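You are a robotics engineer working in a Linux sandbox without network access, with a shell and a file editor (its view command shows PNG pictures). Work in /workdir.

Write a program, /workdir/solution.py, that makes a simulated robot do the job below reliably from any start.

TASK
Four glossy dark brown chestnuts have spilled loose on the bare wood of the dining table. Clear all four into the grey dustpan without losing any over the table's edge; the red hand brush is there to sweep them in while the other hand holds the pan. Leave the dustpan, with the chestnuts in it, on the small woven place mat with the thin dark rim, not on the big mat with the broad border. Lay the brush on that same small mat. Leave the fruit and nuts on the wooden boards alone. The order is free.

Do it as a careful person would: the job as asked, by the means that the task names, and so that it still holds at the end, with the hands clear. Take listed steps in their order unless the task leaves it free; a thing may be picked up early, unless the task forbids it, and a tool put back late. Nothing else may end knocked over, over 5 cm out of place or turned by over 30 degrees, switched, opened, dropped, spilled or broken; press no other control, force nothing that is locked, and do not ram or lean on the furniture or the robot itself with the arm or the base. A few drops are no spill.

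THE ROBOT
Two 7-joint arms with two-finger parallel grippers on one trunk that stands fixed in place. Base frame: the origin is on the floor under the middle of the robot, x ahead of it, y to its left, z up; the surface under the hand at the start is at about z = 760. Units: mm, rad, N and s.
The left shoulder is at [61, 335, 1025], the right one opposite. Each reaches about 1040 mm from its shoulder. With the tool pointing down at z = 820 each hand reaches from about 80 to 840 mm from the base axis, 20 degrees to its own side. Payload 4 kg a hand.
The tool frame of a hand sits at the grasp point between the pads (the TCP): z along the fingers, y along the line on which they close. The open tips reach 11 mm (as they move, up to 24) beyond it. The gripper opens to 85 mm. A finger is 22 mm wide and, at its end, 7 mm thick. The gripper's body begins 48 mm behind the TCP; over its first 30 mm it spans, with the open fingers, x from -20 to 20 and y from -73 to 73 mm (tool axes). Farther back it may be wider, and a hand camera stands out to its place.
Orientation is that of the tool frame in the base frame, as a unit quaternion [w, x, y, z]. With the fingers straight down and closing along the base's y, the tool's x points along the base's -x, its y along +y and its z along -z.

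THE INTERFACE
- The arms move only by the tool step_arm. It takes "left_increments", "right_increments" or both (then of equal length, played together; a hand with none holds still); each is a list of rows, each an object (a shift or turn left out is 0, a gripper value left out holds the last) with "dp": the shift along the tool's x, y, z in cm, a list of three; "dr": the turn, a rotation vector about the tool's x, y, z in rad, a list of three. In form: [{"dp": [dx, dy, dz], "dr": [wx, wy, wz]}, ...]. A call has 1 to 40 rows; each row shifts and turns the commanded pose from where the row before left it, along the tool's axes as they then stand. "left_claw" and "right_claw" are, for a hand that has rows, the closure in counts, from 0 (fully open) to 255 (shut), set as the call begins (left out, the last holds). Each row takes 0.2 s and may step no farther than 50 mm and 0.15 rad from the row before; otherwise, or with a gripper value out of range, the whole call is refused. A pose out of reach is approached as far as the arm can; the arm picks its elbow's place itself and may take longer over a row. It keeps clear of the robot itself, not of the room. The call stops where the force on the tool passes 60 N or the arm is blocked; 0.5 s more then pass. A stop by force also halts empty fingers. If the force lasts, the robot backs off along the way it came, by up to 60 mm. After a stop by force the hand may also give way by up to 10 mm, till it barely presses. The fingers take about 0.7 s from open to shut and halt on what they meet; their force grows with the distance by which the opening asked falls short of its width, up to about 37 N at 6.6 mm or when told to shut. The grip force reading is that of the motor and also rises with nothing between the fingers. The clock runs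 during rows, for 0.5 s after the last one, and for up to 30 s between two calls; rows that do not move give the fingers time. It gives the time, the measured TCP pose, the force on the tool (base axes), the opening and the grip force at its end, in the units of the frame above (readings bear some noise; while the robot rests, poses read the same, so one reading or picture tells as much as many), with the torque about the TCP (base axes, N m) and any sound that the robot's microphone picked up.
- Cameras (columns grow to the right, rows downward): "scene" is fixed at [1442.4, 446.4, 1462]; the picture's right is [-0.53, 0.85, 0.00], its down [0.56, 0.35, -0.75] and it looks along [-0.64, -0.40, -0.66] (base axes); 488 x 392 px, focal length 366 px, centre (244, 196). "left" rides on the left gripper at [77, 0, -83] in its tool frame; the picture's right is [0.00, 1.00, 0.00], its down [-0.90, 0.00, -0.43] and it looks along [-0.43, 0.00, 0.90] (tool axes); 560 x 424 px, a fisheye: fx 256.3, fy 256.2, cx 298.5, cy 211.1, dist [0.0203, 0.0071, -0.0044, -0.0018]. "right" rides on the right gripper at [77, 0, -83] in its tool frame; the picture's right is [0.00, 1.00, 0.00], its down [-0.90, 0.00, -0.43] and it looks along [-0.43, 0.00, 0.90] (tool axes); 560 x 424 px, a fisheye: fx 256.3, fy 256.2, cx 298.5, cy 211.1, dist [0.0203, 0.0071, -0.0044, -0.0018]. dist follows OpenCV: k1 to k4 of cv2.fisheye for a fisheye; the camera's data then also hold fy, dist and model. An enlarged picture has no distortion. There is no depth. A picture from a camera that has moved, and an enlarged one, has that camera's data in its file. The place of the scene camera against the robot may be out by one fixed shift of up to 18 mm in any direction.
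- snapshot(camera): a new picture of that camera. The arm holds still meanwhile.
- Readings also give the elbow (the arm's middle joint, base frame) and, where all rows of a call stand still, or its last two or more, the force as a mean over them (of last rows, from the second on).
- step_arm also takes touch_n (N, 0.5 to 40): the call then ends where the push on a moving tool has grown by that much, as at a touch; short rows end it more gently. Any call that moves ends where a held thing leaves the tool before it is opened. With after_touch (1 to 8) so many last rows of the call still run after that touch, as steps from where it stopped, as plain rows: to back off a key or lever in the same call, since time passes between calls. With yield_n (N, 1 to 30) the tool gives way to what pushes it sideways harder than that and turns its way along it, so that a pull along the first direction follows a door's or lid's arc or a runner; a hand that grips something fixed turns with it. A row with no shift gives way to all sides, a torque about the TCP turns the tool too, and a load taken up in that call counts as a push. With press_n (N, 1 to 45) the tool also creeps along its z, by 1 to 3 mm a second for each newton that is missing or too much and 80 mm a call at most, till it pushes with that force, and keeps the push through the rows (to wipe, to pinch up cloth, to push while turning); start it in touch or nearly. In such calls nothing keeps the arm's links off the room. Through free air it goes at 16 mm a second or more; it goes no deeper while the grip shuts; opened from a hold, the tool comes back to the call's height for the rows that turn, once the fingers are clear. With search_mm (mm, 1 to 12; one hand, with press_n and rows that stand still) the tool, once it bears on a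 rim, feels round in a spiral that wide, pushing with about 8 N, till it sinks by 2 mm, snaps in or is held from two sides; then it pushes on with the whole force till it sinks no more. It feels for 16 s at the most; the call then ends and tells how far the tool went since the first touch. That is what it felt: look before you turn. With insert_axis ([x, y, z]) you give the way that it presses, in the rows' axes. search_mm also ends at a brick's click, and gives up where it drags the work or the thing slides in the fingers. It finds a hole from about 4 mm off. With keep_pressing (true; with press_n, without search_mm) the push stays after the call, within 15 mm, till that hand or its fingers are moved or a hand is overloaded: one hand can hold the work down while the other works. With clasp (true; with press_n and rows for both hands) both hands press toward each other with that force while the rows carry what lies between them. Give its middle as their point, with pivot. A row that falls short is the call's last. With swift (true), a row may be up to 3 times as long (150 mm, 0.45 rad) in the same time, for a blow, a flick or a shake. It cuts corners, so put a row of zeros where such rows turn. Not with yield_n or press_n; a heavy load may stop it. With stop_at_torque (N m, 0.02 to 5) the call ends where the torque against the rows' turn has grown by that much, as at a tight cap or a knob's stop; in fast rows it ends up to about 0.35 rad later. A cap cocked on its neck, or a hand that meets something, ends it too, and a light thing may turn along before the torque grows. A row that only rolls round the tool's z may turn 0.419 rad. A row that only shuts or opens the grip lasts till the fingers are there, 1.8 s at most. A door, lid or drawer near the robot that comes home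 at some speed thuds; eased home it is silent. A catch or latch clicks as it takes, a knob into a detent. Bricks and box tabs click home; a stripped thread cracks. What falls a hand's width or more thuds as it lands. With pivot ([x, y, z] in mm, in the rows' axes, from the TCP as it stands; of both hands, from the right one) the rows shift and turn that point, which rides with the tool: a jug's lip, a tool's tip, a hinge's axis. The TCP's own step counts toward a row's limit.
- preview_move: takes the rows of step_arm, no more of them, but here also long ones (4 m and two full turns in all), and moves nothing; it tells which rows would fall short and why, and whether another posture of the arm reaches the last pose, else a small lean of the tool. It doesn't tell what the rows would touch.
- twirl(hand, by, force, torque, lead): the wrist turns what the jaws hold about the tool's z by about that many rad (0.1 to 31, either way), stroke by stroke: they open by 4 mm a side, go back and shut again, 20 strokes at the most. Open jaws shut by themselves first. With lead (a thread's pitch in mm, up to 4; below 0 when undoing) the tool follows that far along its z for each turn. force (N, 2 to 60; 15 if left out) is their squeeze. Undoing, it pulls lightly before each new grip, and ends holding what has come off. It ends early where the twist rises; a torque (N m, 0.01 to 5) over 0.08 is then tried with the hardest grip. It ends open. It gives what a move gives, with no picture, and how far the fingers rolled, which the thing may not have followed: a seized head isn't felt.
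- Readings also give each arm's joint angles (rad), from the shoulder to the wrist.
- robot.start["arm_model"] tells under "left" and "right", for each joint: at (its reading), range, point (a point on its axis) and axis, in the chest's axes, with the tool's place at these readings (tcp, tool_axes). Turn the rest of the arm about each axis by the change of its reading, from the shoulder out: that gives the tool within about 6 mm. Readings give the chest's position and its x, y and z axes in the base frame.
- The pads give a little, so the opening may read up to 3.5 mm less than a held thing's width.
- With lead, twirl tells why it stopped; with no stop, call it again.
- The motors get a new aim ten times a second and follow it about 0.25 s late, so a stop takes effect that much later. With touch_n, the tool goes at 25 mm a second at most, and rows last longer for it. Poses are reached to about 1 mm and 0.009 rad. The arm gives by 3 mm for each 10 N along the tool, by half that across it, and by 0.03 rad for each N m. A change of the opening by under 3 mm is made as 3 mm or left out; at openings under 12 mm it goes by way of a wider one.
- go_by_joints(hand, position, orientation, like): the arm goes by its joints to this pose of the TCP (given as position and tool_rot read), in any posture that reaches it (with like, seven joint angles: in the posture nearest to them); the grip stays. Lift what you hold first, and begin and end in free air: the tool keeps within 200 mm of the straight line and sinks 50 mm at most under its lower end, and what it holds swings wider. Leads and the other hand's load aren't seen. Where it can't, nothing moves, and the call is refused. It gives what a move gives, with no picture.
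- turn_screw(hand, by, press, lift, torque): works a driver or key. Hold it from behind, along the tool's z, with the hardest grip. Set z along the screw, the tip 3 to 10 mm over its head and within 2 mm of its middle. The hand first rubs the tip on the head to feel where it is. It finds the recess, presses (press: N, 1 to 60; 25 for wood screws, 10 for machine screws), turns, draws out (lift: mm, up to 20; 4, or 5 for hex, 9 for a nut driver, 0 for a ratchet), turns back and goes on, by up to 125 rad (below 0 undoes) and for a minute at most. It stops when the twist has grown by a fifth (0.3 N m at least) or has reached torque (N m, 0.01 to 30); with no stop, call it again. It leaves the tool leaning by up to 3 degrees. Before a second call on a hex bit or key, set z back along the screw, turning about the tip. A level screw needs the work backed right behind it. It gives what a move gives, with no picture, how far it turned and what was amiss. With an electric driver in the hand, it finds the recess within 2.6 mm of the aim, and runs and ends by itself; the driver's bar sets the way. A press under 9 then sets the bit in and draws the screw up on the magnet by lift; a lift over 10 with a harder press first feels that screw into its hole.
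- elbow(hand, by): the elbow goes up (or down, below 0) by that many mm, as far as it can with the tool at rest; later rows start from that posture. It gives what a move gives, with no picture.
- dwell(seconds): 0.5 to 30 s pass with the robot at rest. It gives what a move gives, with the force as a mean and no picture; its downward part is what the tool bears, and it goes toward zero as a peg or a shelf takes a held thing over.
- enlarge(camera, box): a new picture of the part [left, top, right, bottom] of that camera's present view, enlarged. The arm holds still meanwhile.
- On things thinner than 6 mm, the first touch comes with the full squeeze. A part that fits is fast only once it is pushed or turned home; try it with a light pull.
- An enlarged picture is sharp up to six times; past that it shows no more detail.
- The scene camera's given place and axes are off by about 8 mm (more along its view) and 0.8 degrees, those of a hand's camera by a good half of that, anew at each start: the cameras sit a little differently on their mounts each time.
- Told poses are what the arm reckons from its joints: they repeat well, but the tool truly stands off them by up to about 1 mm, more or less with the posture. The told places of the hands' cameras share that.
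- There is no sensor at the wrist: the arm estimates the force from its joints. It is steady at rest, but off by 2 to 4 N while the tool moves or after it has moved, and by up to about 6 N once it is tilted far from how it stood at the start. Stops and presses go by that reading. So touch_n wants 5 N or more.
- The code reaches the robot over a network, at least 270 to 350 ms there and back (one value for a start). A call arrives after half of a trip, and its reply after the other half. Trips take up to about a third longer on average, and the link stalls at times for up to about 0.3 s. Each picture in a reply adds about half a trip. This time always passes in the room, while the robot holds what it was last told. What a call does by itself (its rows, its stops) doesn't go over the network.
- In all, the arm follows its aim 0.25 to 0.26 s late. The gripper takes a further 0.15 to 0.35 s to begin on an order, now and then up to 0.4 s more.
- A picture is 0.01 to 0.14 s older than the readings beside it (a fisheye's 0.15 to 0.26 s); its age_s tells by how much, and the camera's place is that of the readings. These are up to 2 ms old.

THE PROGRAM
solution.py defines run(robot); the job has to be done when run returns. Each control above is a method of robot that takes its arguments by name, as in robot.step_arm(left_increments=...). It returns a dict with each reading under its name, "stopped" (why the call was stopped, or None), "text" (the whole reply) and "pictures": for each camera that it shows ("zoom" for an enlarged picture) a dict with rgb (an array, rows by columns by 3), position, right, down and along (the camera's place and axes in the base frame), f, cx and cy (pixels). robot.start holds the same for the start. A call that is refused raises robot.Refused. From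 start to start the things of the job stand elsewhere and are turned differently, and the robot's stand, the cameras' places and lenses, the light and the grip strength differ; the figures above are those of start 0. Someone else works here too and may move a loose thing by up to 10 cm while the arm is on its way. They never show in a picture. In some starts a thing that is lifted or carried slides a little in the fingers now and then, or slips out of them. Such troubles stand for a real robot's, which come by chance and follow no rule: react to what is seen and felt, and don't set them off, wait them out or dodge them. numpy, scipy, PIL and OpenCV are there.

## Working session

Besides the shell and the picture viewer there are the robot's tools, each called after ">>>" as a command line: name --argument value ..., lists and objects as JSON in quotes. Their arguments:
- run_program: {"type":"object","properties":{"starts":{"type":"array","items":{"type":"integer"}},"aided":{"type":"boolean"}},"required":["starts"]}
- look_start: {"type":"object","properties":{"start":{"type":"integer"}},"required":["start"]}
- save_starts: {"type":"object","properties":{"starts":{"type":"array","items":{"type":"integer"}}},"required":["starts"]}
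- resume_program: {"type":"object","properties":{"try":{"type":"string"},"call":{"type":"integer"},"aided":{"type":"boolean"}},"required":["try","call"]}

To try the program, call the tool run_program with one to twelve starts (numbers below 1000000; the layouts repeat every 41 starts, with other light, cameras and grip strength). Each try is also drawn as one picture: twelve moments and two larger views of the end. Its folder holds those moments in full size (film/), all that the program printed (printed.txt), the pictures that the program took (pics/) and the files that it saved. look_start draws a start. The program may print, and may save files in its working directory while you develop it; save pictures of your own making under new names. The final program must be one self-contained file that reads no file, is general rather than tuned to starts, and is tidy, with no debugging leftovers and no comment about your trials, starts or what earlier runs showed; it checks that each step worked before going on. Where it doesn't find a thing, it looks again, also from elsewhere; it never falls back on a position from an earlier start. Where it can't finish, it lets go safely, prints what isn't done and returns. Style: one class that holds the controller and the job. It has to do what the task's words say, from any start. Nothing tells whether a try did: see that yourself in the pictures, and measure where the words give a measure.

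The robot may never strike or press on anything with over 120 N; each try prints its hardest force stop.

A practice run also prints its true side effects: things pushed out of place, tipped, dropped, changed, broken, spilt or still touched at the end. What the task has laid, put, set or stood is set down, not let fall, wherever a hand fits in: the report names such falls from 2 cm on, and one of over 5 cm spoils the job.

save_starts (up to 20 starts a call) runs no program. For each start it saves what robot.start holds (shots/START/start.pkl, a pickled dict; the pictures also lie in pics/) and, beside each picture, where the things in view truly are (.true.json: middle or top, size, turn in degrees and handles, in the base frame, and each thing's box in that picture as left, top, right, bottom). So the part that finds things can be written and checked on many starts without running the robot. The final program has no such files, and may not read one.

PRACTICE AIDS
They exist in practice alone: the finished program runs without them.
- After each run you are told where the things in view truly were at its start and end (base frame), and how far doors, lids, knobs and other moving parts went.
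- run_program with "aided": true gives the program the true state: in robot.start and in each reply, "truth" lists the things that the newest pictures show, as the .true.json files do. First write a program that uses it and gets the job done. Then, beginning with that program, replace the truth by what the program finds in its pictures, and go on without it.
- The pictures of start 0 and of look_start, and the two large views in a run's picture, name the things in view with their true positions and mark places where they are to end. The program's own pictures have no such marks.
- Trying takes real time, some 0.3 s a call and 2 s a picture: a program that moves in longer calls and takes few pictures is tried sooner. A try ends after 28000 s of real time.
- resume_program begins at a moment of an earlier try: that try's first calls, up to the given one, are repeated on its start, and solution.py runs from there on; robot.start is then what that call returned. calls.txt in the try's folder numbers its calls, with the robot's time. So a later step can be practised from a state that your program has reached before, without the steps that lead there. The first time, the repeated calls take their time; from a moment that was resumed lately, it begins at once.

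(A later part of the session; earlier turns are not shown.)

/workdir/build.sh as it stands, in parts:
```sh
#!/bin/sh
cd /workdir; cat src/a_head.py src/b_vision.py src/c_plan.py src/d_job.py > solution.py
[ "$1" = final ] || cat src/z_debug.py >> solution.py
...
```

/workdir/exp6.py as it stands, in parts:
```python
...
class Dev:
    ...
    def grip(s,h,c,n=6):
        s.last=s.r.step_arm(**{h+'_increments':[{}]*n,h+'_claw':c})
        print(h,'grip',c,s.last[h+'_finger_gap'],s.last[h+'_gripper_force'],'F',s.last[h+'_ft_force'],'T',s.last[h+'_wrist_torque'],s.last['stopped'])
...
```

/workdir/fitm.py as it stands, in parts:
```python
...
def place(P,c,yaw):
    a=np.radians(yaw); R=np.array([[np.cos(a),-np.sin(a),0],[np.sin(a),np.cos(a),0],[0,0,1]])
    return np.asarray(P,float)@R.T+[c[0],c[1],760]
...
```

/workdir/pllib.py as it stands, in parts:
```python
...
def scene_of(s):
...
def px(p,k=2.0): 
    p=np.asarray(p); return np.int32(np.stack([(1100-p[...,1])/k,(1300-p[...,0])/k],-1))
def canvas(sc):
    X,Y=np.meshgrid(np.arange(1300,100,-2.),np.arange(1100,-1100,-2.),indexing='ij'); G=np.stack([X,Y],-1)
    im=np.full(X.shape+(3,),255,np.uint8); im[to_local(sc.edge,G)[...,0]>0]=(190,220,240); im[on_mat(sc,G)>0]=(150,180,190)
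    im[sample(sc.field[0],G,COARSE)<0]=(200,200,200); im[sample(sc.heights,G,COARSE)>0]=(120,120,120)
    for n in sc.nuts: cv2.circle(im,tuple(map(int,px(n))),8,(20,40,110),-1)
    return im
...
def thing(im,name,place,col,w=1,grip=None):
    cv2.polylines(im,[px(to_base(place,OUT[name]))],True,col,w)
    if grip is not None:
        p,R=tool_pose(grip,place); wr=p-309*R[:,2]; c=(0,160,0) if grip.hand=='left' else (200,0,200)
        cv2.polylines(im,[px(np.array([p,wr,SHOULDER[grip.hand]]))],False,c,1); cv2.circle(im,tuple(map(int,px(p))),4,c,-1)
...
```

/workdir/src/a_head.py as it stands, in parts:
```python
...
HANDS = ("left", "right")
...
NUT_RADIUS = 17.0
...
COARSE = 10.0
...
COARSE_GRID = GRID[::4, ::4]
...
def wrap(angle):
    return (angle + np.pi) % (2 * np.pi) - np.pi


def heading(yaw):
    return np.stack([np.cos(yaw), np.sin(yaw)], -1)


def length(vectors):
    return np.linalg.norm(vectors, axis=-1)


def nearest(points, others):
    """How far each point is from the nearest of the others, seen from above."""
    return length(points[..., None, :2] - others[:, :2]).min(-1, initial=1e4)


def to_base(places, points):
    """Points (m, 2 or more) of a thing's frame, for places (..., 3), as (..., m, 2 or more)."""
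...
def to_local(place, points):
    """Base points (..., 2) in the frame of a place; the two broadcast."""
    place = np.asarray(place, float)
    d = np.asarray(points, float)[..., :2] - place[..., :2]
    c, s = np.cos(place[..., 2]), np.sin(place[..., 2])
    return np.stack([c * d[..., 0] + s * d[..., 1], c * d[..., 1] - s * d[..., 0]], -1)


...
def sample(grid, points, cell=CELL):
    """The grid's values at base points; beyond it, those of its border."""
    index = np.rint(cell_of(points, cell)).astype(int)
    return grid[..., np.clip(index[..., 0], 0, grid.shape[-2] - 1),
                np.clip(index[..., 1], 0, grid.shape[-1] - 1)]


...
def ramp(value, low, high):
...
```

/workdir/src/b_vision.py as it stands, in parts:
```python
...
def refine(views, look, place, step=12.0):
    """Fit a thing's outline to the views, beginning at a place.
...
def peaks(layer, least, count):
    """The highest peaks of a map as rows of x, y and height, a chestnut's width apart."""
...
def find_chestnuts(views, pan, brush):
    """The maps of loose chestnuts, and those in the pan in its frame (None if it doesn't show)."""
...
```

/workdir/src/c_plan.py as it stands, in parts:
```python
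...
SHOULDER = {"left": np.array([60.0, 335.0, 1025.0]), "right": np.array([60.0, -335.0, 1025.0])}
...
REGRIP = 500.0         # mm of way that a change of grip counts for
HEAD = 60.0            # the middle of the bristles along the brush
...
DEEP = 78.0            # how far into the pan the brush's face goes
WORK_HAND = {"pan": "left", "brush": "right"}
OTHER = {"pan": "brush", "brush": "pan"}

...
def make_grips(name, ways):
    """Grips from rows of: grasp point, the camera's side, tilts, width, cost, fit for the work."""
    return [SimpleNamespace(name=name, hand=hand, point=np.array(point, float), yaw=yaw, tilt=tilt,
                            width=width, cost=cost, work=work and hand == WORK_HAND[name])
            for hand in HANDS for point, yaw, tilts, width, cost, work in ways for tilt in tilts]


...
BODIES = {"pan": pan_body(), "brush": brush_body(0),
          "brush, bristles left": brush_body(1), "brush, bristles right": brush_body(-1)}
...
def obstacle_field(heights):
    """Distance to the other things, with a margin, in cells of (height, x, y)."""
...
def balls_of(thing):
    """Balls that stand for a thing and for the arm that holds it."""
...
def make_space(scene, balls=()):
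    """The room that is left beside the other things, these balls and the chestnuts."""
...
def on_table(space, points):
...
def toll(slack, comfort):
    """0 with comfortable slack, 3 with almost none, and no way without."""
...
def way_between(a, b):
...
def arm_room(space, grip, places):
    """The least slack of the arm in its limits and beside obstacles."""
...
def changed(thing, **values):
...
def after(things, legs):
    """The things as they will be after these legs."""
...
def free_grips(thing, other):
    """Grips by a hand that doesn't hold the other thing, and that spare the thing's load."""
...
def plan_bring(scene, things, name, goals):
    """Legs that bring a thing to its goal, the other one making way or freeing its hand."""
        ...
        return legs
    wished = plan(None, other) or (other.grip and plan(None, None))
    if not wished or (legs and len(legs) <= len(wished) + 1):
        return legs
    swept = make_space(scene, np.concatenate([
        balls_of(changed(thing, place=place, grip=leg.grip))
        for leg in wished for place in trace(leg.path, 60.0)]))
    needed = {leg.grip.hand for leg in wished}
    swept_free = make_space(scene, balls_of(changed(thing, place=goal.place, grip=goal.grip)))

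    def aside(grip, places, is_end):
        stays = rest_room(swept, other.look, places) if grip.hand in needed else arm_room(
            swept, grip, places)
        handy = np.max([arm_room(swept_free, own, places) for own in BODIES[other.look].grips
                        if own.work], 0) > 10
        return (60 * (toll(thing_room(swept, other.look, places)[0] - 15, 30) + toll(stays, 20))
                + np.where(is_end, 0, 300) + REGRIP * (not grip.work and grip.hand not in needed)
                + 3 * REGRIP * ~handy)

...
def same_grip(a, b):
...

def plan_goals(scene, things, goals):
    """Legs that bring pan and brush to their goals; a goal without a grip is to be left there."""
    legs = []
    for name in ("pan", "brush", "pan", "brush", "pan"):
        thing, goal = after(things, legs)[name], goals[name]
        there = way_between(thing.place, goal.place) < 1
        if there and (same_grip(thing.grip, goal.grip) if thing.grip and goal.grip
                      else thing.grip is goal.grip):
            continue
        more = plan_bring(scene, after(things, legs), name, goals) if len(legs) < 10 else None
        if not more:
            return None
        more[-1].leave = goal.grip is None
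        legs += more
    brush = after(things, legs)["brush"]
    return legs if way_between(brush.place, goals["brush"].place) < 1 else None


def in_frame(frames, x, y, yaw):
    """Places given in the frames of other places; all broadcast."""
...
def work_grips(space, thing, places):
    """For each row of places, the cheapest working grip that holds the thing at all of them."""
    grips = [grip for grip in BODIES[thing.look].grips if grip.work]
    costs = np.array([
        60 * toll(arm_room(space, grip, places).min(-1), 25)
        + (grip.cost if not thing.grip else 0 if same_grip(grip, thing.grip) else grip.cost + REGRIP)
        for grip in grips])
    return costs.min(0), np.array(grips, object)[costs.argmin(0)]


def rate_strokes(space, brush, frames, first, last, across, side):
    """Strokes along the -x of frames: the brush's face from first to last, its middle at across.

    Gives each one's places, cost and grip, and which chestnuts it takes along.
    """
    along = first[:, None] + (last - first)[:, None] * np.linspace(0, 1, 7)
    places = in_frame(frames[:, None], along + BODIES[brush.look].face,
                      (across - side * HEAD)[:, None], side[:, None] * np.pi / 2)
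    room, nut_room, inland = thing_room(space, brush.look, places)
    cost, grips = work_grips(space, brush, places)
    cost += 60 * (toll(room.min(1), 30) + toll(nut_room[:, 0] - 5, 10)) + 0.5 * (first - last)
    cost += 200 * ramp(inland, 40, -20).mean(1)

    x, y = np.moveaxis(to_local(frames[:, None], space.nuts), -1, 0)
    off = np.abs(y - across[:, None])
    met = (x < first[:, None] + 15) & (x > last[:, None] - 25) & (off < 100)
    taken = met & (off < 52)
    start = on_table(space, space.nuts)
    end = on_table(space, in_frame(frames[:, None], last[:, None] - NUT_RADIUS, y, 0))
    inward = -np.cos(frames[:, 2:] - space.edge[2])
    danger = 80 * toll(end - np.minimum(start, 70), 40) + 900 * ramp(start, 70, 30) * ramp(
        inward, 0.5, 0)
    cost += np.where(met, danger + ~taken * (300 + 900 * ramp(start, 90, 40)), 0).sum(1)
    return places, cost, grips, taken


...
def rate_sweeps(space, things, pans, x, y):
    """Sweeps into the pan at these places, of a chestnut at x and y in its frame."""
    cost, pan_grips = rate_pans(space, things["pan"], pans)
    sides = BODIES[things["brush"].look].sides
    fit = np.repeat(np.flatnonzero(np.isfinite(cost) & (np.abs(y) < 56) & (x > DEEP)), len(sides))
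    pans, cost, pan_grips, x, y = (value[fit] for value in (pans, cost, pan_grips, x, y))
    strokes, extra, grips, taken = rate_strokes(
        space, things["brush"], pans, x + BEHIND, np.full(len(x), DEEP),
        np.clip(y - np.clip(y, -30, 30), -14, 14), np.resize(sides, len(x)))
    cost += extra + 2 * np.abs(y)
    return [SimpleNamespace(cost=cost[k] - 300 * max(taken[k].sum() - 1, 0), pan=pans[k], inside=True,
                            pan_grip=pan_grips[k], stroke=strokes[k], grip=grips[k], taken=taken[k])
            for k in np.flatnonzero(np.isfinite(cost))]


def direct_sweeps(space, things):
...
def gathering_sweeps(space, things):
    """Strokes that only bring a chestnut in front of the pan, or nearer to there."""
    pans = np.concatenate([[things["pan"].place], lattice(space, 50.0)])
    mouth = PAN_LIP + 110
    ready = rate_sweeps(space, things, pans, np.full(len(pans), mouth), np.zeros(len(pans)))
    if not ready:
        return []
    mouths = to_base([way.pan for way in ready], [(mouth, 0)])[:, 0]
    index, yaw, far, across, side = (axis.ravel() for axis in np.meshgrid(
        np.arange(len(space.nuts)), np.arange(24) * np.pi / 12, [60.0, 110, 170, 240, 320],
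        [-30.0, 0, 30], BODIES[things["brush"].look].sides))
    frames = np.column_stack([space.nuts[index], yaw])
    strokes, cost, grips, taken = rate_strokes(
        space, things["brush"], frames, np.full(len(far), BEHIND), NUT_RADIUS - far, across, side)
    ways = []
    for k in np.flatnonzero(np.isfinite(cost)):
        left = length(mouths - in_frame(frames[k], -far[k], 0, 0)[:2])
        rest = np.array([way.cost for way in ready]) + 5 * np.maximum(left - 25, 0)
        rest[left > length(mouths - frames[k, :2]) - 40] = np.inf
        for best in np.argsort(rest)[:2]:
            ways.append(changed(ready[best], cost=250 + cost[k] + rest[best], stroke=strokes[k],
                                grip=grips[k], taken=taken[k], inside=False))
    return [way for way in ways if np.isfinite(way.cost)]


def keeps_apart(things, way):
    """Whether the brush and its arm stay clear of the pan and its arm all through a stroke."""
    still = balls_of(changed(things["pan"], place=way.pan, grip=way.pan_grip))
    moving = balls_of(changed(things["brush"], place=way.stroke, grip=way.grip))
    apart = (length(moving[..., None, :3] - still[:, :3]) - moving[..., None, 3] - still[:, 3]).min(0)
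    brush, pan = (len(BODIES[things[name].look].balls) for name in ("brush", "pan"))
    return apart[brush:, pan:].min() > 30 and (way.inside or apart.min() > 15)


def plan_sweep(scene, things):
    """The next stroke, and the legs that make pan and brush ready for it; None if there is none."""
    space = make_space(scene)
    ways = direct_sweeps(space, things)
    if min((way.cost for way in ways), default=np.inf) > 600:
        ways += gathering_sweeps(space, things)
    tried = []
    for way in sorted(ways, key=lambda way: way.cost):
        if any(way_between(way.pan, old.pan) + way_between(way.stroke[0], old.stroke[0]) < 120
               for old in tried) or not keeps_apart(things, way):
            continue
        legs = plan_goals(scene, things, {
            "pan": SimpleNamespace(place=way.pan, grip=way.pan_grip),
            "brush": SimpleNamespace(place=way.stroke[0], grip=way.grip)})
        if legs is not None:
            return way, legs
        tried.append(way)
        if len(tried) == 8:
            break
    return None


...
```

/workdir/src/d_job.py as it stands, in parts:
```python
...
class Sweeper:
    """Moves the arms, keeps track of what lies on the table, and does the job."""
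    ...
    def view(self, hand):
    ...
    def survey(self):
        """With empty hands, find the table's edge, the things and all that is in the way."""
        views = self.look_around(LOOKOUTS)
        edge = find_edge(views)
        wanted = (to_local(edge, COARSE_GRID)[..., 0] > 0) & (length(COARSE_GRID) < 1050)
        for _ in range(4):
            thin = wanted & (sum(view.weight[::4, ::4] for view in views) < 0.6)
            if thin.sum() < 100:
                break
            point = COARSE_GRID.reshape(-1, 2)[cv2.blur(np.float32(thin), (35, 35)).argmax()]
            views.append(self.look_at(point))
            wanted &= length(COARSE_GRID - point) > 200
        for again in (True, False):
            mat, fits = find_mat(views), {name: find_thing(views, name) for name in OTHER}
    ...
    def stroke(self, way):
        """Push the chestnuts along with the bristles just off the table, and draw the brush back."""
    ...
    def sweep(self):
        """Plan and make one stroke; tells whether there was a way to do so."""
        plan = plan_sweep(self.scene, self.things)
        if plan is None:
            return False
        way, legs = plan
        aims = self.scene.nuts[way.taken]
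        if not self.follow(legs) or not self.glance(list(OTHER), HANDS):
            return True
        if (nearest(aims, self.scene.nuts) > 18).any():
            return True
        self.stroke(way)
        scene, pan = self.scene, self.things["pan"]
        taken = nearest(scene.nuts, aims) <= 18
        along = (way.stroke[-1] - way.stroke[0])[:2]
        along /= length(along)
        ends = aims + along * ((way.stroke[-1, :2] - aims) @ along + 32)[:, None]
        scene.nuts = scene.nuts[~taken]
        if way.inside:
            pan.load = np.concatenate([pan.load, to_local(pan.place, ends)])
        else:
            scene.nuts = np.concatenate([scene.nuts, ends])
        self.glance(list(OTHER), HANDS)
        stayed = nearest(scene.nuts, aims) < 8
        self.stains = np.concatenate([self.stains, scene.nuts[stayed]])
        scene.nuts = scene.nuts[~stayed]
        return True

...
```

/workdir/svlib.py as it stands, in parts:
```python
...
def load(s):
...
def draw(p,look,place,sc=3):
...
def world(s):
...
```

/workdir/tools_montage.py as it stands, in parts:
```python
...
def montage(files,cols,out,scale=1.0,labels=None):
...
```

View /workdir/runs/013_start2/film.png

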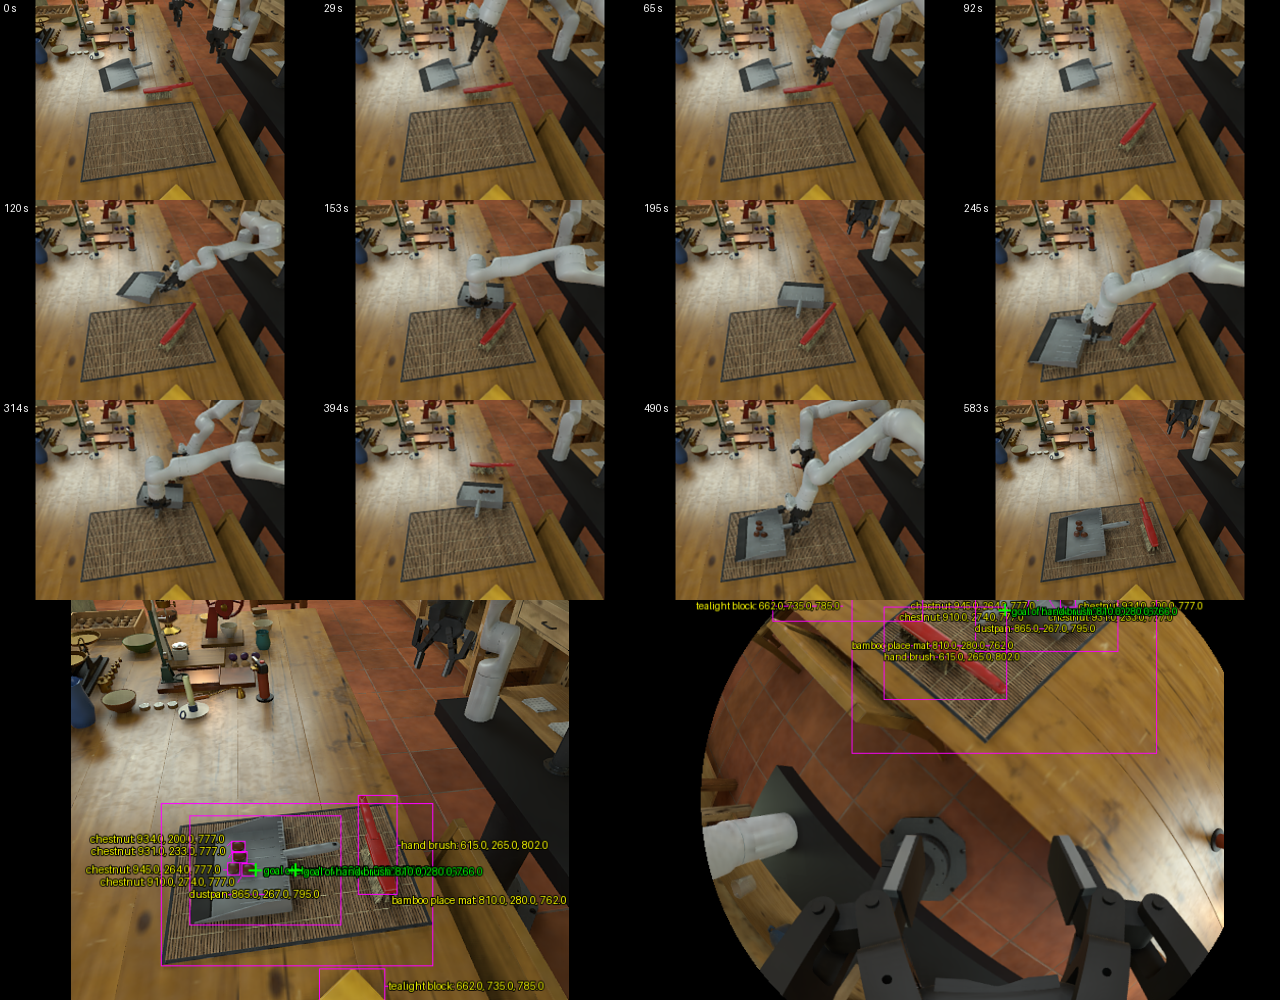

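```bash
cd /workdir; sed -n 60,68p runs/013_start2/calls.txt | cut -c1-250; ls runs/013_start2; cat > shlib.py <<'EOF'
import sys,time,pickle,glob,os,gzip
from svlib import crop,draw,tr,montage,show,q2m
exec(''.join(open(f'src/{n}.py').read() for n in ('a_head','b_vision','c_plan','d_job')))
np.set_printoptions(precision=1,suppress=True,linewidth=200)
def shots(run):
    S=pickle.load(open(glob.glob(f'runs/{run}*/shots.pkl')[0],'rb'))
    for s in S: s['pic']['rgb']=cv2.imdecode(s['pic']['rgb'],1)
    return {s['call']:s for s in S}
def view_of(s):
    class R:
        start=s['reading']
        def snapshot(self,camera): return {'pictures':{camera:s['pic']}}
    return Sweeper(R()).view(s['hand'])
def true(s,n): return [np.array([*t['centre'][:2],np.radians(t['yaw'])]) for t in s['truth'] if t['name']=={'pan':'dustpan','brush':'hand brush'}.get(n,n) and 'centre' in t]
def pics(S,calls,sc=0.8,cols=3):
    montage([S[c]['pic']['rgb'][...,::-1] for c in calls],cols,'tmp/m1.png',scale=sc,labels=[f"{c} {S[c]['hand']}" for c in calls])
def ps(p): return f"({p[0]:.0f},{p[1]:.0f},{np.degrees(wrap(p[2])):.0f})"
EOF
python3 - <<'EOF'
from shlib import *
S=shots('013')
pics(S,[127,128,137,138,206,207])
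for a in (127,137,206):
    t=time.time(); V=[view_of(S[a]),view_of(S[a+1])]; t1=time.time()
    for n,th in S[a]['things'].items():
        f=refine(V,th.look,th.place); print(a,n,ps(th.place),ps(f.place),[ps(x) for x in true(S[a+1],n)],round(f.quality,2),round(f.seen))
    t2=time.time(); sc,sup,load=find_chestnuts(V,S[a]['things']['pan'].place,S[a]['things']['brush']); print(load,peaks(sc,.3,5),t1-t,t2-t1,time.time()-t2)
EOF
```

```text
60 145.8 s snapshot
61 146.4 s preview_move
62 147.8 s step_arm
63 151.8 s step_arm
64 153.2 s step_arm
65 154.8 s step_arm
66 156.2 s step_arm
67 158.5 s step_arm
68 160.9 s step_arm
calls.txt
film
film.png
log.txt
pics
plans.pkl.gz
printed.txt
shots.pkl
solution.py
127 pan (711,69,-105) (710,68,-105) ['(711,66,-105)'] 0.97 32597
127 brush (496,-486,-15) (495,-490,-16) ['(490,-484,-15)'] 0.99 6584
None [[ 575.  -452.5    0.8]
 [ 575.  -307.5    0.7]
 [ 477.5 -385.     0.6]
 [ 472.5 -360.     0.6]
 [ 470.  -530.     0.5]] 0.12438416481018066 0.051421403884887695 0.09673500061035156
137 pan (711,69,-105) (709,69,-105) ['(710,67,-105)'] 0.87 53831
137 brush (594,-131,-15) (576,-126,-20) ['(586,-128,-15)'] 0.97 6639
[[ 73.9 -66.8]
 [ 67.9   4.1]
 [ 70.2 -23.8]] [[ 472.5 -270.     0.4]] 0.10378789901733398 0.07513189315795898 0.09823942184448242
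206 pan (663,83,-120) (661,83,-120) ['(662,82,-120)'] 0.88 38462
206 brush (604,-141,150) (604,-148,150) ['(596,-137,150)'] 0.97 3465
None [[ 492.5  165.     0.5]
 [ 475.  -302.5    0.5]
 [ 495.   190.     0.4]
 [ 467.5 -367.5    0.4]
 [ 457.5 -322.5    0.3]] 0.07387375831604004 0.0968163013458252 0.09418678283691406
```

View /workdir/tmp/m1.png

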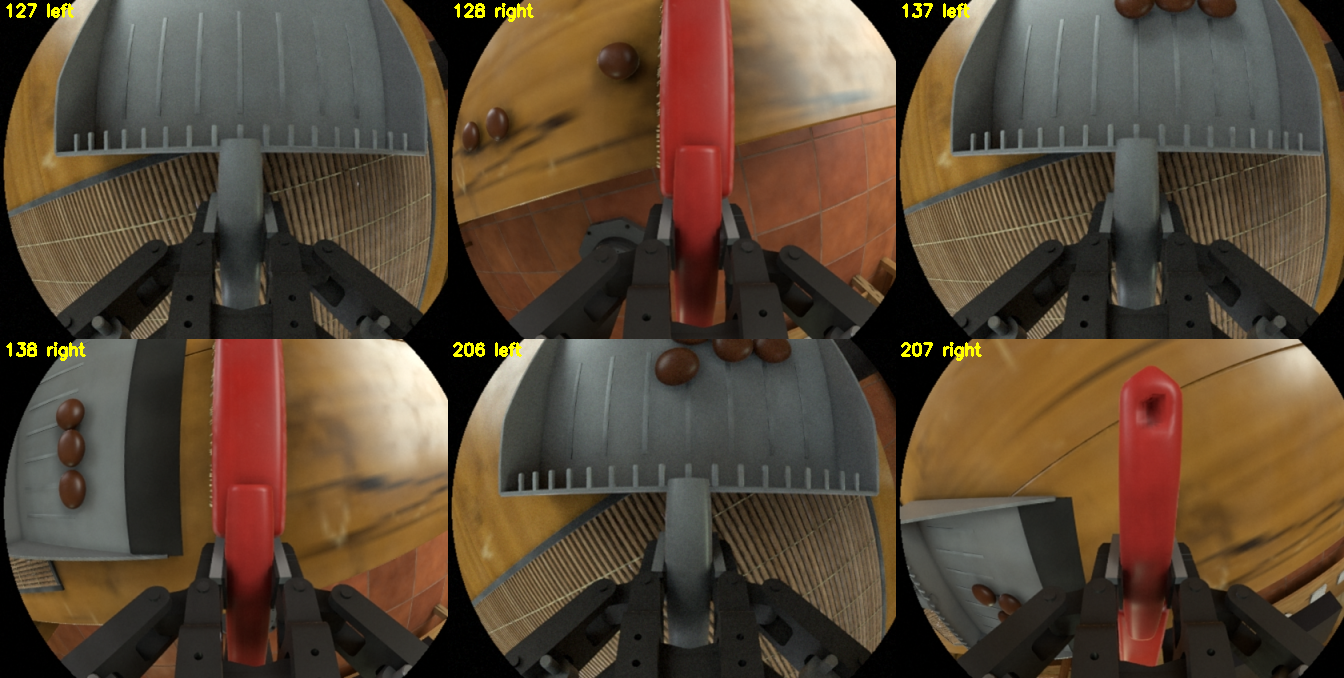

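```bash
cd /workdir; (python3 simjob.py 12 17 19 32 -v > tmp/a.txt &  python3 simjob.py 22 39 34 -v > tmp/b.txt; wait); cat tmp/a.txt tmp/b.txt; python3 - <<'EOF'
from pllib import *
ims=[]
for s in (12,17,19,22,39,32,34):
    sc,T=scene_of(s); im=canvas(sc)
    for n in T: thing(im,n,T[n].place,(0,0,0),2)
    for h in HANDS: cv2.circle(im,tuple(map(int,px(SHOULDER[h]))),8,(0,0,255),-1); cv2.circle(im,tuple(map(int,px(SHOULDER[h]))),420,(0,0,255),1)
    cv2.putText(im,str(s),(10,60),0,2,(0,0,255),3); ims.append(im); print(s,sc.nuts.tolist(),on_table(sc,sc.nuts))
montage(ims,3,'tmp/m1.png',0.5)
EOF
```

```text
12 b.p.Pb[S1 635] b[S1 396] bP[S1 483] FAIL 8s
17 b.p.Pb[S1 812] b[g1 525] b[S1 183] b[g1 613] b[S1 179] FAIL 8s
19 b.p.Pb[g1 1870] Pb[g1 1520] bP[S1 860] b[g2 1655] Pb[g2 1549] bPb[S2 436] FAIL 12s
32 B.p.Pb[S3 191] Pb[g1 880] b[S1 166] | P.b. m42 34 8s
22 bP.Pb[S1 777] bP[S1 485] PPbP[g1 1251] bPb[g1 1014] b[S1 228] b[g1 1491] FAIL 13s
39 b.p.Pb[S2 564] bP[S1 437] FAIL 7s
34 B.p.Pb.b[S2 391] bP[S1 508] Pb[S1 943] | P.b. m42 45 11s
12 [[571.0, -397.0], [616.0, -140.0], [714.0, -305.0], [809.0, -486.0]] [ 86. 131. 229. 324.]
17 [[262.0, -636.0], [265.0, -457.0], [300.0, -827.0], [505.0, -605.0]] [150.3  25.9 312.3 300.3]
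19 [[262.0, -507.0], [348.0, -683.0], [439.0, -320.0], [515.0, -329.0]] [ 58.4 243.7  51.3 111.5]
22 [[431.0, 397.0], [544.0, 323.0], [710.0, 317.0], [764.0, 146.0]] [ 50.6  78.2 191.4 108.6]
39 [[574.0, -316.0], [640.0, -360.0], [719.0, -235.0], [816.0, -480.0]] [ 89. 155. 234. 331.]
32 [[569.0, -176.0], [698.0, -422.0], [699.0, -309.0], [770.0, -480.0]] [ 34. 163. 164. 235.]
34 [[528.0, -169.0], [578.0, -385.0], [631.0, -285.0], [696.0, -443.0]] [ 43.  93. 146. 211.]
```

View /workdir/tmp/m1.png

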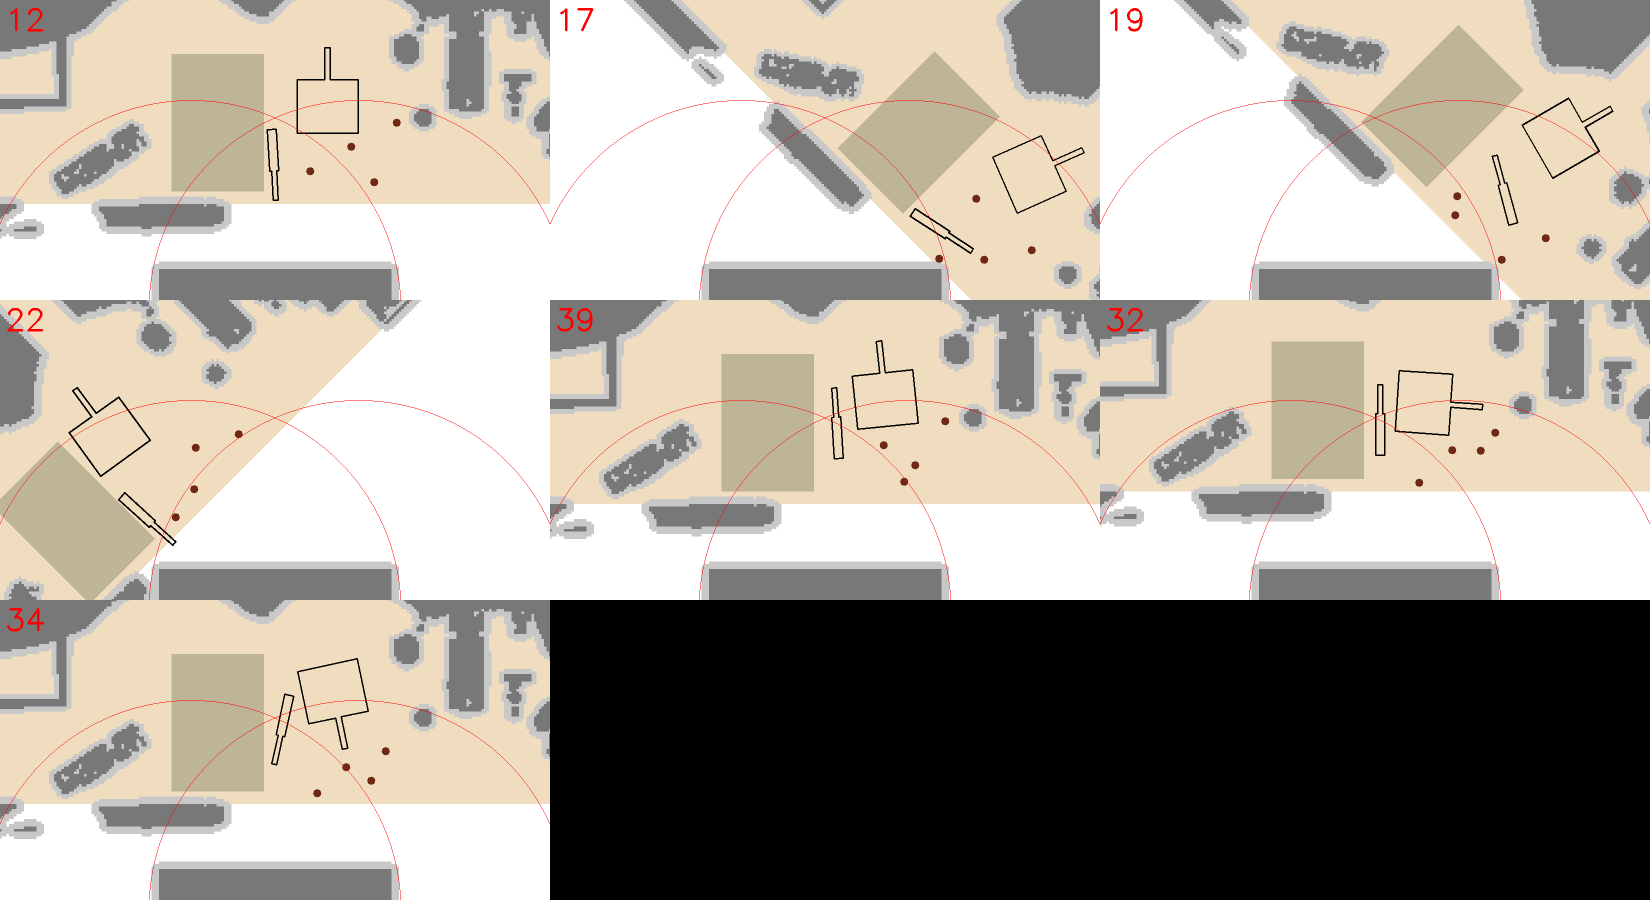

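```bash
cd /workdir; python3 - <<'EOF'
from pllib import *
import svlib
ims=[cv2.resize(cv2.imread('tmp/p22.png'),None,fx=.9,fy=.9)]
r=[]
for s in (17,22):
    V,pan,br,m,E,P,H=svlib.world(s)
    sc=SimpleNamespace(heights=H,field=obstacle_field(H),mat=m,edge=E,nuts=P[:,:2],refused=[])
    im=canvas(sc); thing(im,'pan',pan.place,(0,0,0),2); thing(im,'brush',br.place,(0,0,0),2); r.append(cv2.resize(im,None,fx=.7,fy=.7))
r=np.hstack(r); w=max(r.shape[1],ims[0].shape[1])
cv2.imwrite('tmp/m1.png',np.vstack([np.pad(i,((0,0),(0,w-i.shape[1]),(0,0))) for i in (ims[0],r)]))
EOF
```

```text
(no output)
```

View /workdir/tmp/m1.png

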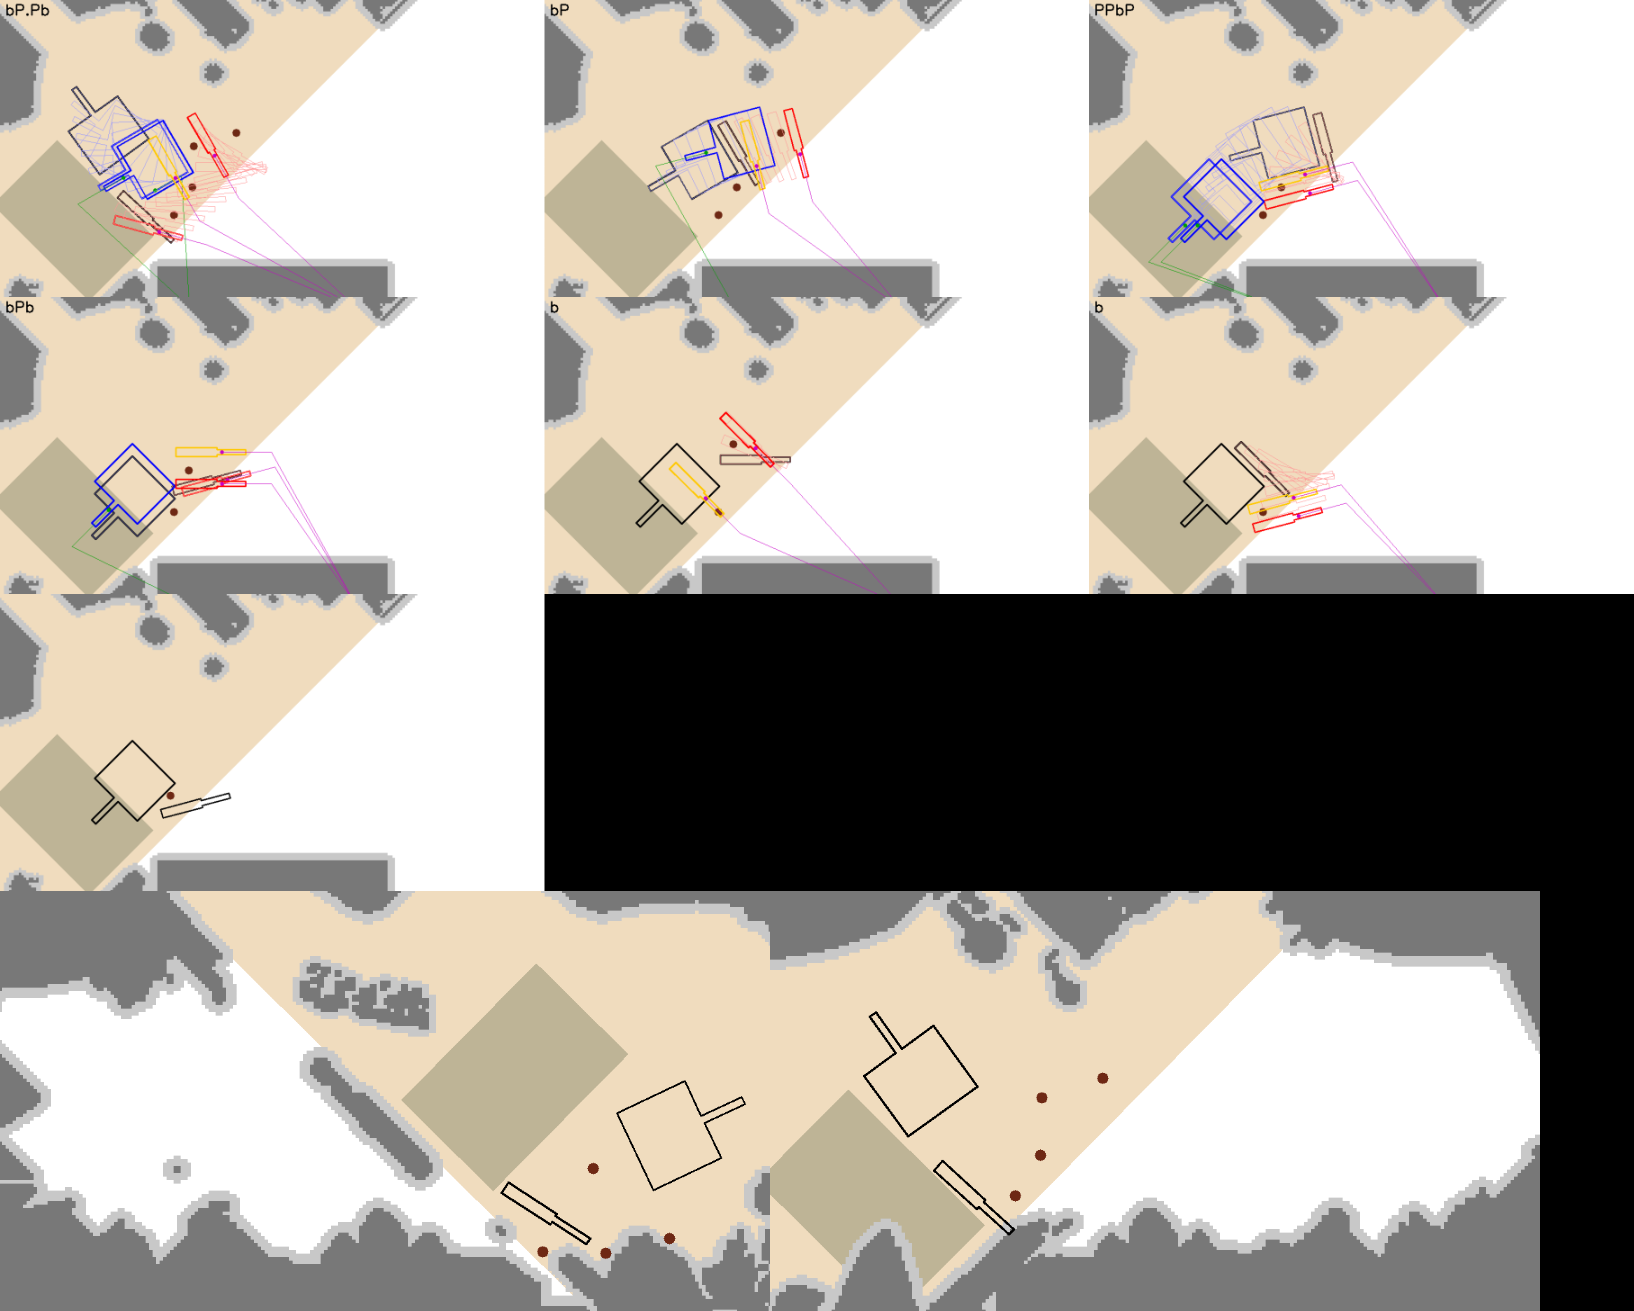

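```bash
cd /workdir; python3 - <<'EOF'
p='src/c_plan.py'; s=open(p).read()
def rep(a,b,n=1):
    global s
    assert s.count(a)>=1,a
    s=s.replace(a,b) if n==0 else s.replace(a,b,n)
rep('WORK_HAND = {"pan": "left", "brush": "right"}\n','')
rep('work=work and hand == WORK_HAND[name])','work=work)')
rep('''        handy = np.max([arm_room(swept_free, own, places) for own in BODIES[other.look].grips
                        if own.work], 0) > 10
''','''        handy = np.max([arm_room(later, own, places) for own in next_grips], 0) > 10
''')
rep('''    swept_free = make_space(scene, balls_of(changed(thing, place=goal.place, grip=goal.grip)))
''','''    later = make_space(scene, balls_of(changed(thing, place=goal.place, grip=goal.grip)))
    next_grips = [grip for grip in free_grips(other, goal) if grip.work]
''')
rep('''def plan_goals(scene, things, goals):
    """Legs that bring pan and brush to their goals; a goal without a grip is to be left there."""
    legs = []
    for name in ("pan", "brush", "pan", "brush", "pan"):
        thing, goal = after(things, legs)[name], goals[name]
        there = way_between(thing.place, goal.place) < 1
        if there and (same_grip(thing.grip, goal.grip) if thing.grip and goal.grip
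                      else thing.grip is goal.grip):
            continue
        more = plan_bring(scene, after(things, legs), name, goals) if len(legs) < 10 else None
        if not more:
            return None
        more[-1].leave = goal.grip is None
        legs += more
    brush = after(things, legs)["brush"]
    return legs if way_between(brush.place, goals["brush"].place) < 1 else None
''','''def plan_in_turn(scene, things, goals, first):
    """Legs that bring one thing to its goal, then the other, and so on till both are there."""
    def there(thing, goal):
        return way_between(thing.place, goal.place) < 1 and (
            same_grip(thing.grip, goal.grip) if thing.grip and goal.grip else thing.grip is goal.grip)

    legs = []
    for name in (first, OTHER[first]) * 2:
        if not there(after(things, legs)[name], goals[name]):
            more = plan_bring(scene, after(things, legs), name, goals)
            if not more:
                return None
            more[-1].leave = goals[name].grip is None
            legs += more
    return legs if all(there(t, goals[name]) for name, t in after(things, legs).items()) else None


def effort(legs):
    return sum(150 + REGRIP * leg.leave + way_between(leg.path[1:], leg.path[:-1]).sum() for leg in legs)


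def plan_goals(scene, things, goals):
    """Legs that bring pan and brush to their goals; a goal without a grip is to be left there."""
    plans = [plan_in_turn(scene, things, goals, "pan")]
    if plans[0] is None or len(plans[0]) > 2:
        plans.append(plan_in_turn(scene, things, goals, "brush"))
    return min((legs for legs in plans if legs is not None), key=effort, default=None)
''')
rep('''    grips = [grip for grip in BODIES[thing.look].grips if grip.work]
    costs''','''    grips = [grip for grip in BODIES[thing.look].grips
             if grip.work and (grip.hand == space.brush_hand) == (grip.name == "brush")]
    costs''')
rep('''    taken = met & (off < 52)
''','''    taken = met & (off < 57)
''')
rep('''    end = on_table(space, in_frame(frames[:, None], last[:, None] - NUT_RADIUS, y, 0))
''','''    ends = in_frame(frames[:, None], last[:, None] - NUT_RADIUS, y, 0)
''')
rep('''    danger = 80 * toll(end - np.minimum(start, 70), 40) + 900 * ramp(start, 70, 30) * ramp(
        inward, 0.5, 0)
''','''    danger = (80 * toll(on_table(space, ends) - np.minimum(start, 70), 40)
              + 60 * toll(sample(space.flats[0], ends, COARSE) - 10, 70)
              + 900 * ramp(start, 70, 30) * ramp(inward, 0.5, 0) + 200 * ramp(off, 35, 57))
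''')
rep('''        [-30.0, 0, 30], BODIES[things["brush"].look].sides))''','''        [-55.0, -30, 0, 30, 55], BODIES[things["brush"].look].sides))''')
rep('''    return apart[brush:, pan:].min() > 30 and (way.inside or apart.min() > 15)
''','''    ahead = way.stroke[-1] + 40 * np.append(way.direction, 0)
    pushed = nearest(still[:pan], to_base(ahead, [(x, 0) for x in (10, HEAD, 110)])) - still[:pan, 3]
    return apart[brush:, pan:].min() > 30 and (way.inside or min(apart.min(), pushed.min() - 15) > 15)
''')
rep('''grip=grips[k], taken=taken[k])
            for k''','''grip=grips[k], taken=taken[k],
                            direction=-heading(pans[k, 2]))
            for k''')
rep('''grip=grips[k], taken=taken[k], inside=False))''','''grip=grips[k], taken=taken[k], inside=False,
                                direction=-heading(yaw[k])))''')
rep('''    space = make_space(scene)
    ways = direct_sweeps(space, things)
    if min((way.cost for way in ways), default=np.inf) > 600:
        ways += gathering_sweeps(space, things)
''','''    spaces = [changed(make_space(scene), brush_hand=hand) for hand in HANDS]
    ways = []
    for sweeps in (direct_sweeps, gathering_sweeps):
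        if all(way.cost > 600 or not keeps_apart(things, way) for way in ways):
            ways += [way for space in spaces for way in sweeps(space, things)]
''')
open(p,'w').write(s)

p='src/d_job.py'; s=open(p).read()
rep('''        wanted = (to_local(edge, COARSE_GRID)[..., 0] > 0) & (length(COARSE_GRID) < 1050)
''','''        wanted = ((to_local(edge, COARSE_GRID)[..., 0] > -180) & (length(COARSE_GRID) < 1050)
                  & (COARSE_GRID[..., 0] > np.where(np.abs(COARSE_GRID[..., 1]) < 450, 220, 120)))
''')
rep('''        along = (way.stroke[-1] - way.stroke[0])[:2]
        along /= length(along)
        ends = aims + along * ((way.stroke[-1, :2] - aims) @ along + 32)[:, None]
''','''        ends = aims + way.direction * ((way.stroke[-1, :2] - aims) @ way.direction + 32)[:, None]
''')
open(p,'w').write(s)
EOF
(python3 simjob.py $(seq 0 2 40) > tmp/a.txt &  python3 simjob.py $(seq 1 2 40) > tmp/b.txt; wait); cat tmp/a.txt tmp/b.txt | sort -n | cut -c1-170
```

```text
 0 p.Pb.b[S2 586] Pb[S2 857] | P.b. m36 36 13s
 1 b.p.Pb[S1 672] bP[S1 558] bP[S2 299] | P.b. m42 13 22s
 2 b.p.Pb[S3 390] bP[S1 555] | P.b. m42 33 19s
 3 b.p.Pb[S1 825] Pb[g1 838] b[S1 194] b[g1 693] b[S1 163] bP[g1 852] b[S1 158] | P.b. m36 36 21s
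 4 B.p.Pb[g1 1067] b[S1 194] b[g1 762] Pb[S1 618] bP[S1 515] Pb[g1 915] b[S1 170] | P.b. m42 34 20s
 5 b.p.Pb[S2 328] b[S1 211] bP[S1 566] | P.b. m52 42 21s
 6 b.p.Pb[S3 242] bP[S1 501] | P.b. m42 33 17s
 7 bb.p.Pb[S1 759] b[g1 528] b[S1 147] bP[S1 695] Pb[g1 1010] b[S1 129] | P.b. m44 37 23s
 8 b.p.Pb[S1 627] b[S1 258] bP[S1 461] b[g1 816] b[S1 173] | P.b. m36 33 18s
 9 b.p.Pb[S1 675] bP[S2 342] b[g1 582] b[S1 136] | P.b. m52 45 18s
10 b.p.Pb[S2 633] bP[S1 537] Pb[S1 661] | P.b. m36 36 19s
11 B.p.Pb[S2 389] bP[S1 571] bP[S1 607] | P.b. m42 36 22s
12 bP.P[S1 635] b[S1 396] bP[S1 483] bP[g1 1326] bP[S1 681] | P.b. m42 33 18s
13 b.p.Pb[S2 489] b[S1 397] Pb[S1 444] | P.b. m52 26 17s
14 b.p.Pb[S2 799] bP[S1 521] b[g1 570] b[S1 177] | P.b. m42 22 18s
15 bb.p.Pb[S2 449] b[S1 335] bP[S1 510] | P.b. m42 42 16s
16 b.p.Pb[S2 474] b[S2 -1] | P.b. m42 43 20s
17 b.p.Pb[S1 812] b[g1 525] b[S1 183] b[g1 613] b[S1 179] FAIL 15s
18 b.p.Pb[S1 676] bP[S1 711] Pb[S1 822] b[S1 765] | P.b. m44 37 21s
19 b.Bp.p[g2 1739] Bp[S2 157] B.p.Pb[S1 1762] Pb[g1 1671] Pb[g1 1065] b[S1 151] | Pb.P. m33 26 23s
20 b.p.Pb[S2 446] bP[S2 333] | P.b. m42 45 17s
21 B.p.Pb[S1 805] bP[S3 324] | P.b. m42 36 15s
22 bP.P[S1 777] bP[S1 485] bP[g1 1251] bP[g1 1014] b[S1 228] Pb[g1 1580] P.P.b.Bp[g1 2573] B[S1 143] | B.p.P. m36 42 48s
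23 b.p.Pb[S1 814] bP[S1 810] bPb[S2 269] | P.b. m44 33 22s
24 b.p.Pb[g1 1420] b[S1 460] b[g1 1376] Pb[g1 1142] Pb[S1 628] b[g1 638] b[S1 273] b[g1 1225] bP[S1 624] | P.b. m33 26 21s
25 b.p.Pb[S2 507] b[S1 315] bP[S1 511] | P.b. m42 36 15s
26 b.bb.p.Pb[S1 669] Pb[g1 939] b[S1 169] Pb[g1 836] b[S1 122] Pb[g1 1009] b[S1 228] | P.b. m52 42 29s
27 b.p.Pb.b[S2 398] b[S1 278] b[g1 780] b[S1 111] | P.b. m42 36 14s
28 b.p.Pb[g1 937] b[S3 -174] Pb[g1 1028] b[S1 184] | P.b. m36 36 17s
29 bP.P[S1 600] bP[S1 505] b[g2 680] b[S2 -164] | P.b. m54 45 14s
30 b.p.Pb[S2 462] bP[S1 509] Pb[g1 846] b[S1 161] | P.b. m32 24 20s
31 b.p.Pb[S3 514] bP[S1 461] | P.b. m36 36 15s
32 B.p.Pb[S3 309] Pb[g1 880] b[S1 166] | P.b. m42 34 15s
33 b.bP.P[g1 918] b[S1 153] b[g2 543] b[S2 -147] Pb[S1 890] | P.b. m44 33 13s
34 bb.p.Pb[S2 391] bP[S1 508] Pb[S1 943] | P.b. m42 45 19s
35 b.p.Pb[S2 716] bP[S1 534] bP[S1 513] | P.b. m42 32 17s
36 b.bP.P[S3 416] bP[S1 520] | P.b. m42 13 15s
37 b.p.Pb[S2 696] Pb[S1 449] b[S1 232] | P.b. m36 36 16s
38 b.bP.P[S1 638] Pb[g2 1025] b[S2 -127] b[g1 582] b[S1 175] | P.b. m42 33 23s
39 b.p.Pb[S2 573] bP[S1 437] bP[g1 1282] b[S1 272] | P.b. m42 37 19s
40 bb.p.Pb[S1 620] bP[S1 502] bP[S1 749] Pb[g1 912] b[S1 153] | P.b. m42 32 25s
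```

```bash
cd /workdir; cat > heldfit.py <<'EOF'
from shlib import *
for run in sys.argv[1:]:
  S=shots(run)
  for c,s in S.items():
    for n,th in s['things'].items():
        if th.grip and th.grip.hand==s['hand'] and true(s,n):
            f=refine([view_of(s)],th.look,th.place); T=true(s,n)[0]
            print(c,n,th.grip.point[:2],round(th.grip.yaw,1),th.grip.tilt,'fit-nom',to_local(th.place,f.place),round(np.degrees(wrap(f.place[2]-th.place[2])),1),'true-nom',to_local(th.place,T),'q',round(f.quality,2))
EOF
python3 heldfit.py 013
```

```text
28 brush [-45.   0.] 0 0.3 fit-nom [-9.8  1.3] -0.7 true-nom [-1.1 -1.1] q 0.98
44 pan [-85.   0.] 0 0.75 fit-nom [ 7.5 -3. ] 0.0 true-nom [-2.3  0.2] q 1.13
60 pan [-85.   0.] 0 0.35 fit-nom [ 1.5 -0.8] 0.3 true-nom [ 0.7 -0.2] q 0.96
97 pan [-85.   0.] 0 0.35 fit-nom [2.2 0. ] 0.7 true-nom [3.2 0.9] q 0.97
115 brush [-45.   0.] 0 0.3 fit-nom [-0. -2.] 0.0 true-nom [-7.5  1.2] q 0.99
127 pan [-85.   0.] 0 0.35 fit-nom [ 1.5 -0.1] 0.0 true-nom [ 2.1 -0.4] q 0.97
128 brush [-45.   0.] 0 0.3 fit-nom [-0.8 -3.6] -0.7 true-nom [-6.6  0.7] q 0.99
137 pan [-85.   0.] 0 0.35 fit-nom [ 1.5 -1.3] 0.0 true-nom [ 2.4 -0.5] q 0.91
138 brush [-45.   0.] 0 0.3 fit-nom [-18.   -0.5] -4.6 true-nom [-7.9  0.5] q 0.97
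179 pan [-85.   0.] 0 0.35 fit-nom [ 0.8 -1.4] 0.3 true-nom [ 1.6 -0.1] q 0.92
192 brush [-45.   0.] 3.1 0 fit-nom [-5.2 15. ] 4.6 true-nom [7.5 0.3] q 0.93
198 pan [-85.   0.] 0 0.35 fit-nom [-0.  0.] 0.0 true-nom [ 2.1 -0.5] q 0.9
199 brush [-45.   0.] 3.1 0 fit-nom [-2.2  4.6] -0.7 true-nom [ 8.6 -0.6] q 0.98
206 pan [-85.   0.] 0 0.35 fit-nom [ 0.8 -0.9] 0.0 true-nom [1.5 0.2] q 0.85
207 brush [-45.   0.] 3.1 0 fit-nom [-3.   5.7] 0.0 true-nom [9.  0.3] q 0.97
231 brush [-45.   0.] 0 0.3 fit-nom [-11.2   0.6] -0.7 true-nom [-3.7  0.1] q 1.0
```

```bash
cd /workdir; python3 - <<'EOF'
from shlib import *
S=shots('013')
ims=[]
for c in (24,111,188,227,138,207):
    s=S[c]; im=draw(s['pic'],'brush',true(s,'brush')[0],2); 
    if im.shape[0]>560: im=cv2.resize(im,None,fx=560/im.shape[0],fy=560/im.shape[0])
    ims.append(np.pad(im,((0,560-im.shape[0]),(0,0),(0,0))))
cv2.imwrite('tmp/m1.png',np.hstack(ims))
EOF
```

```text
(no output)
```

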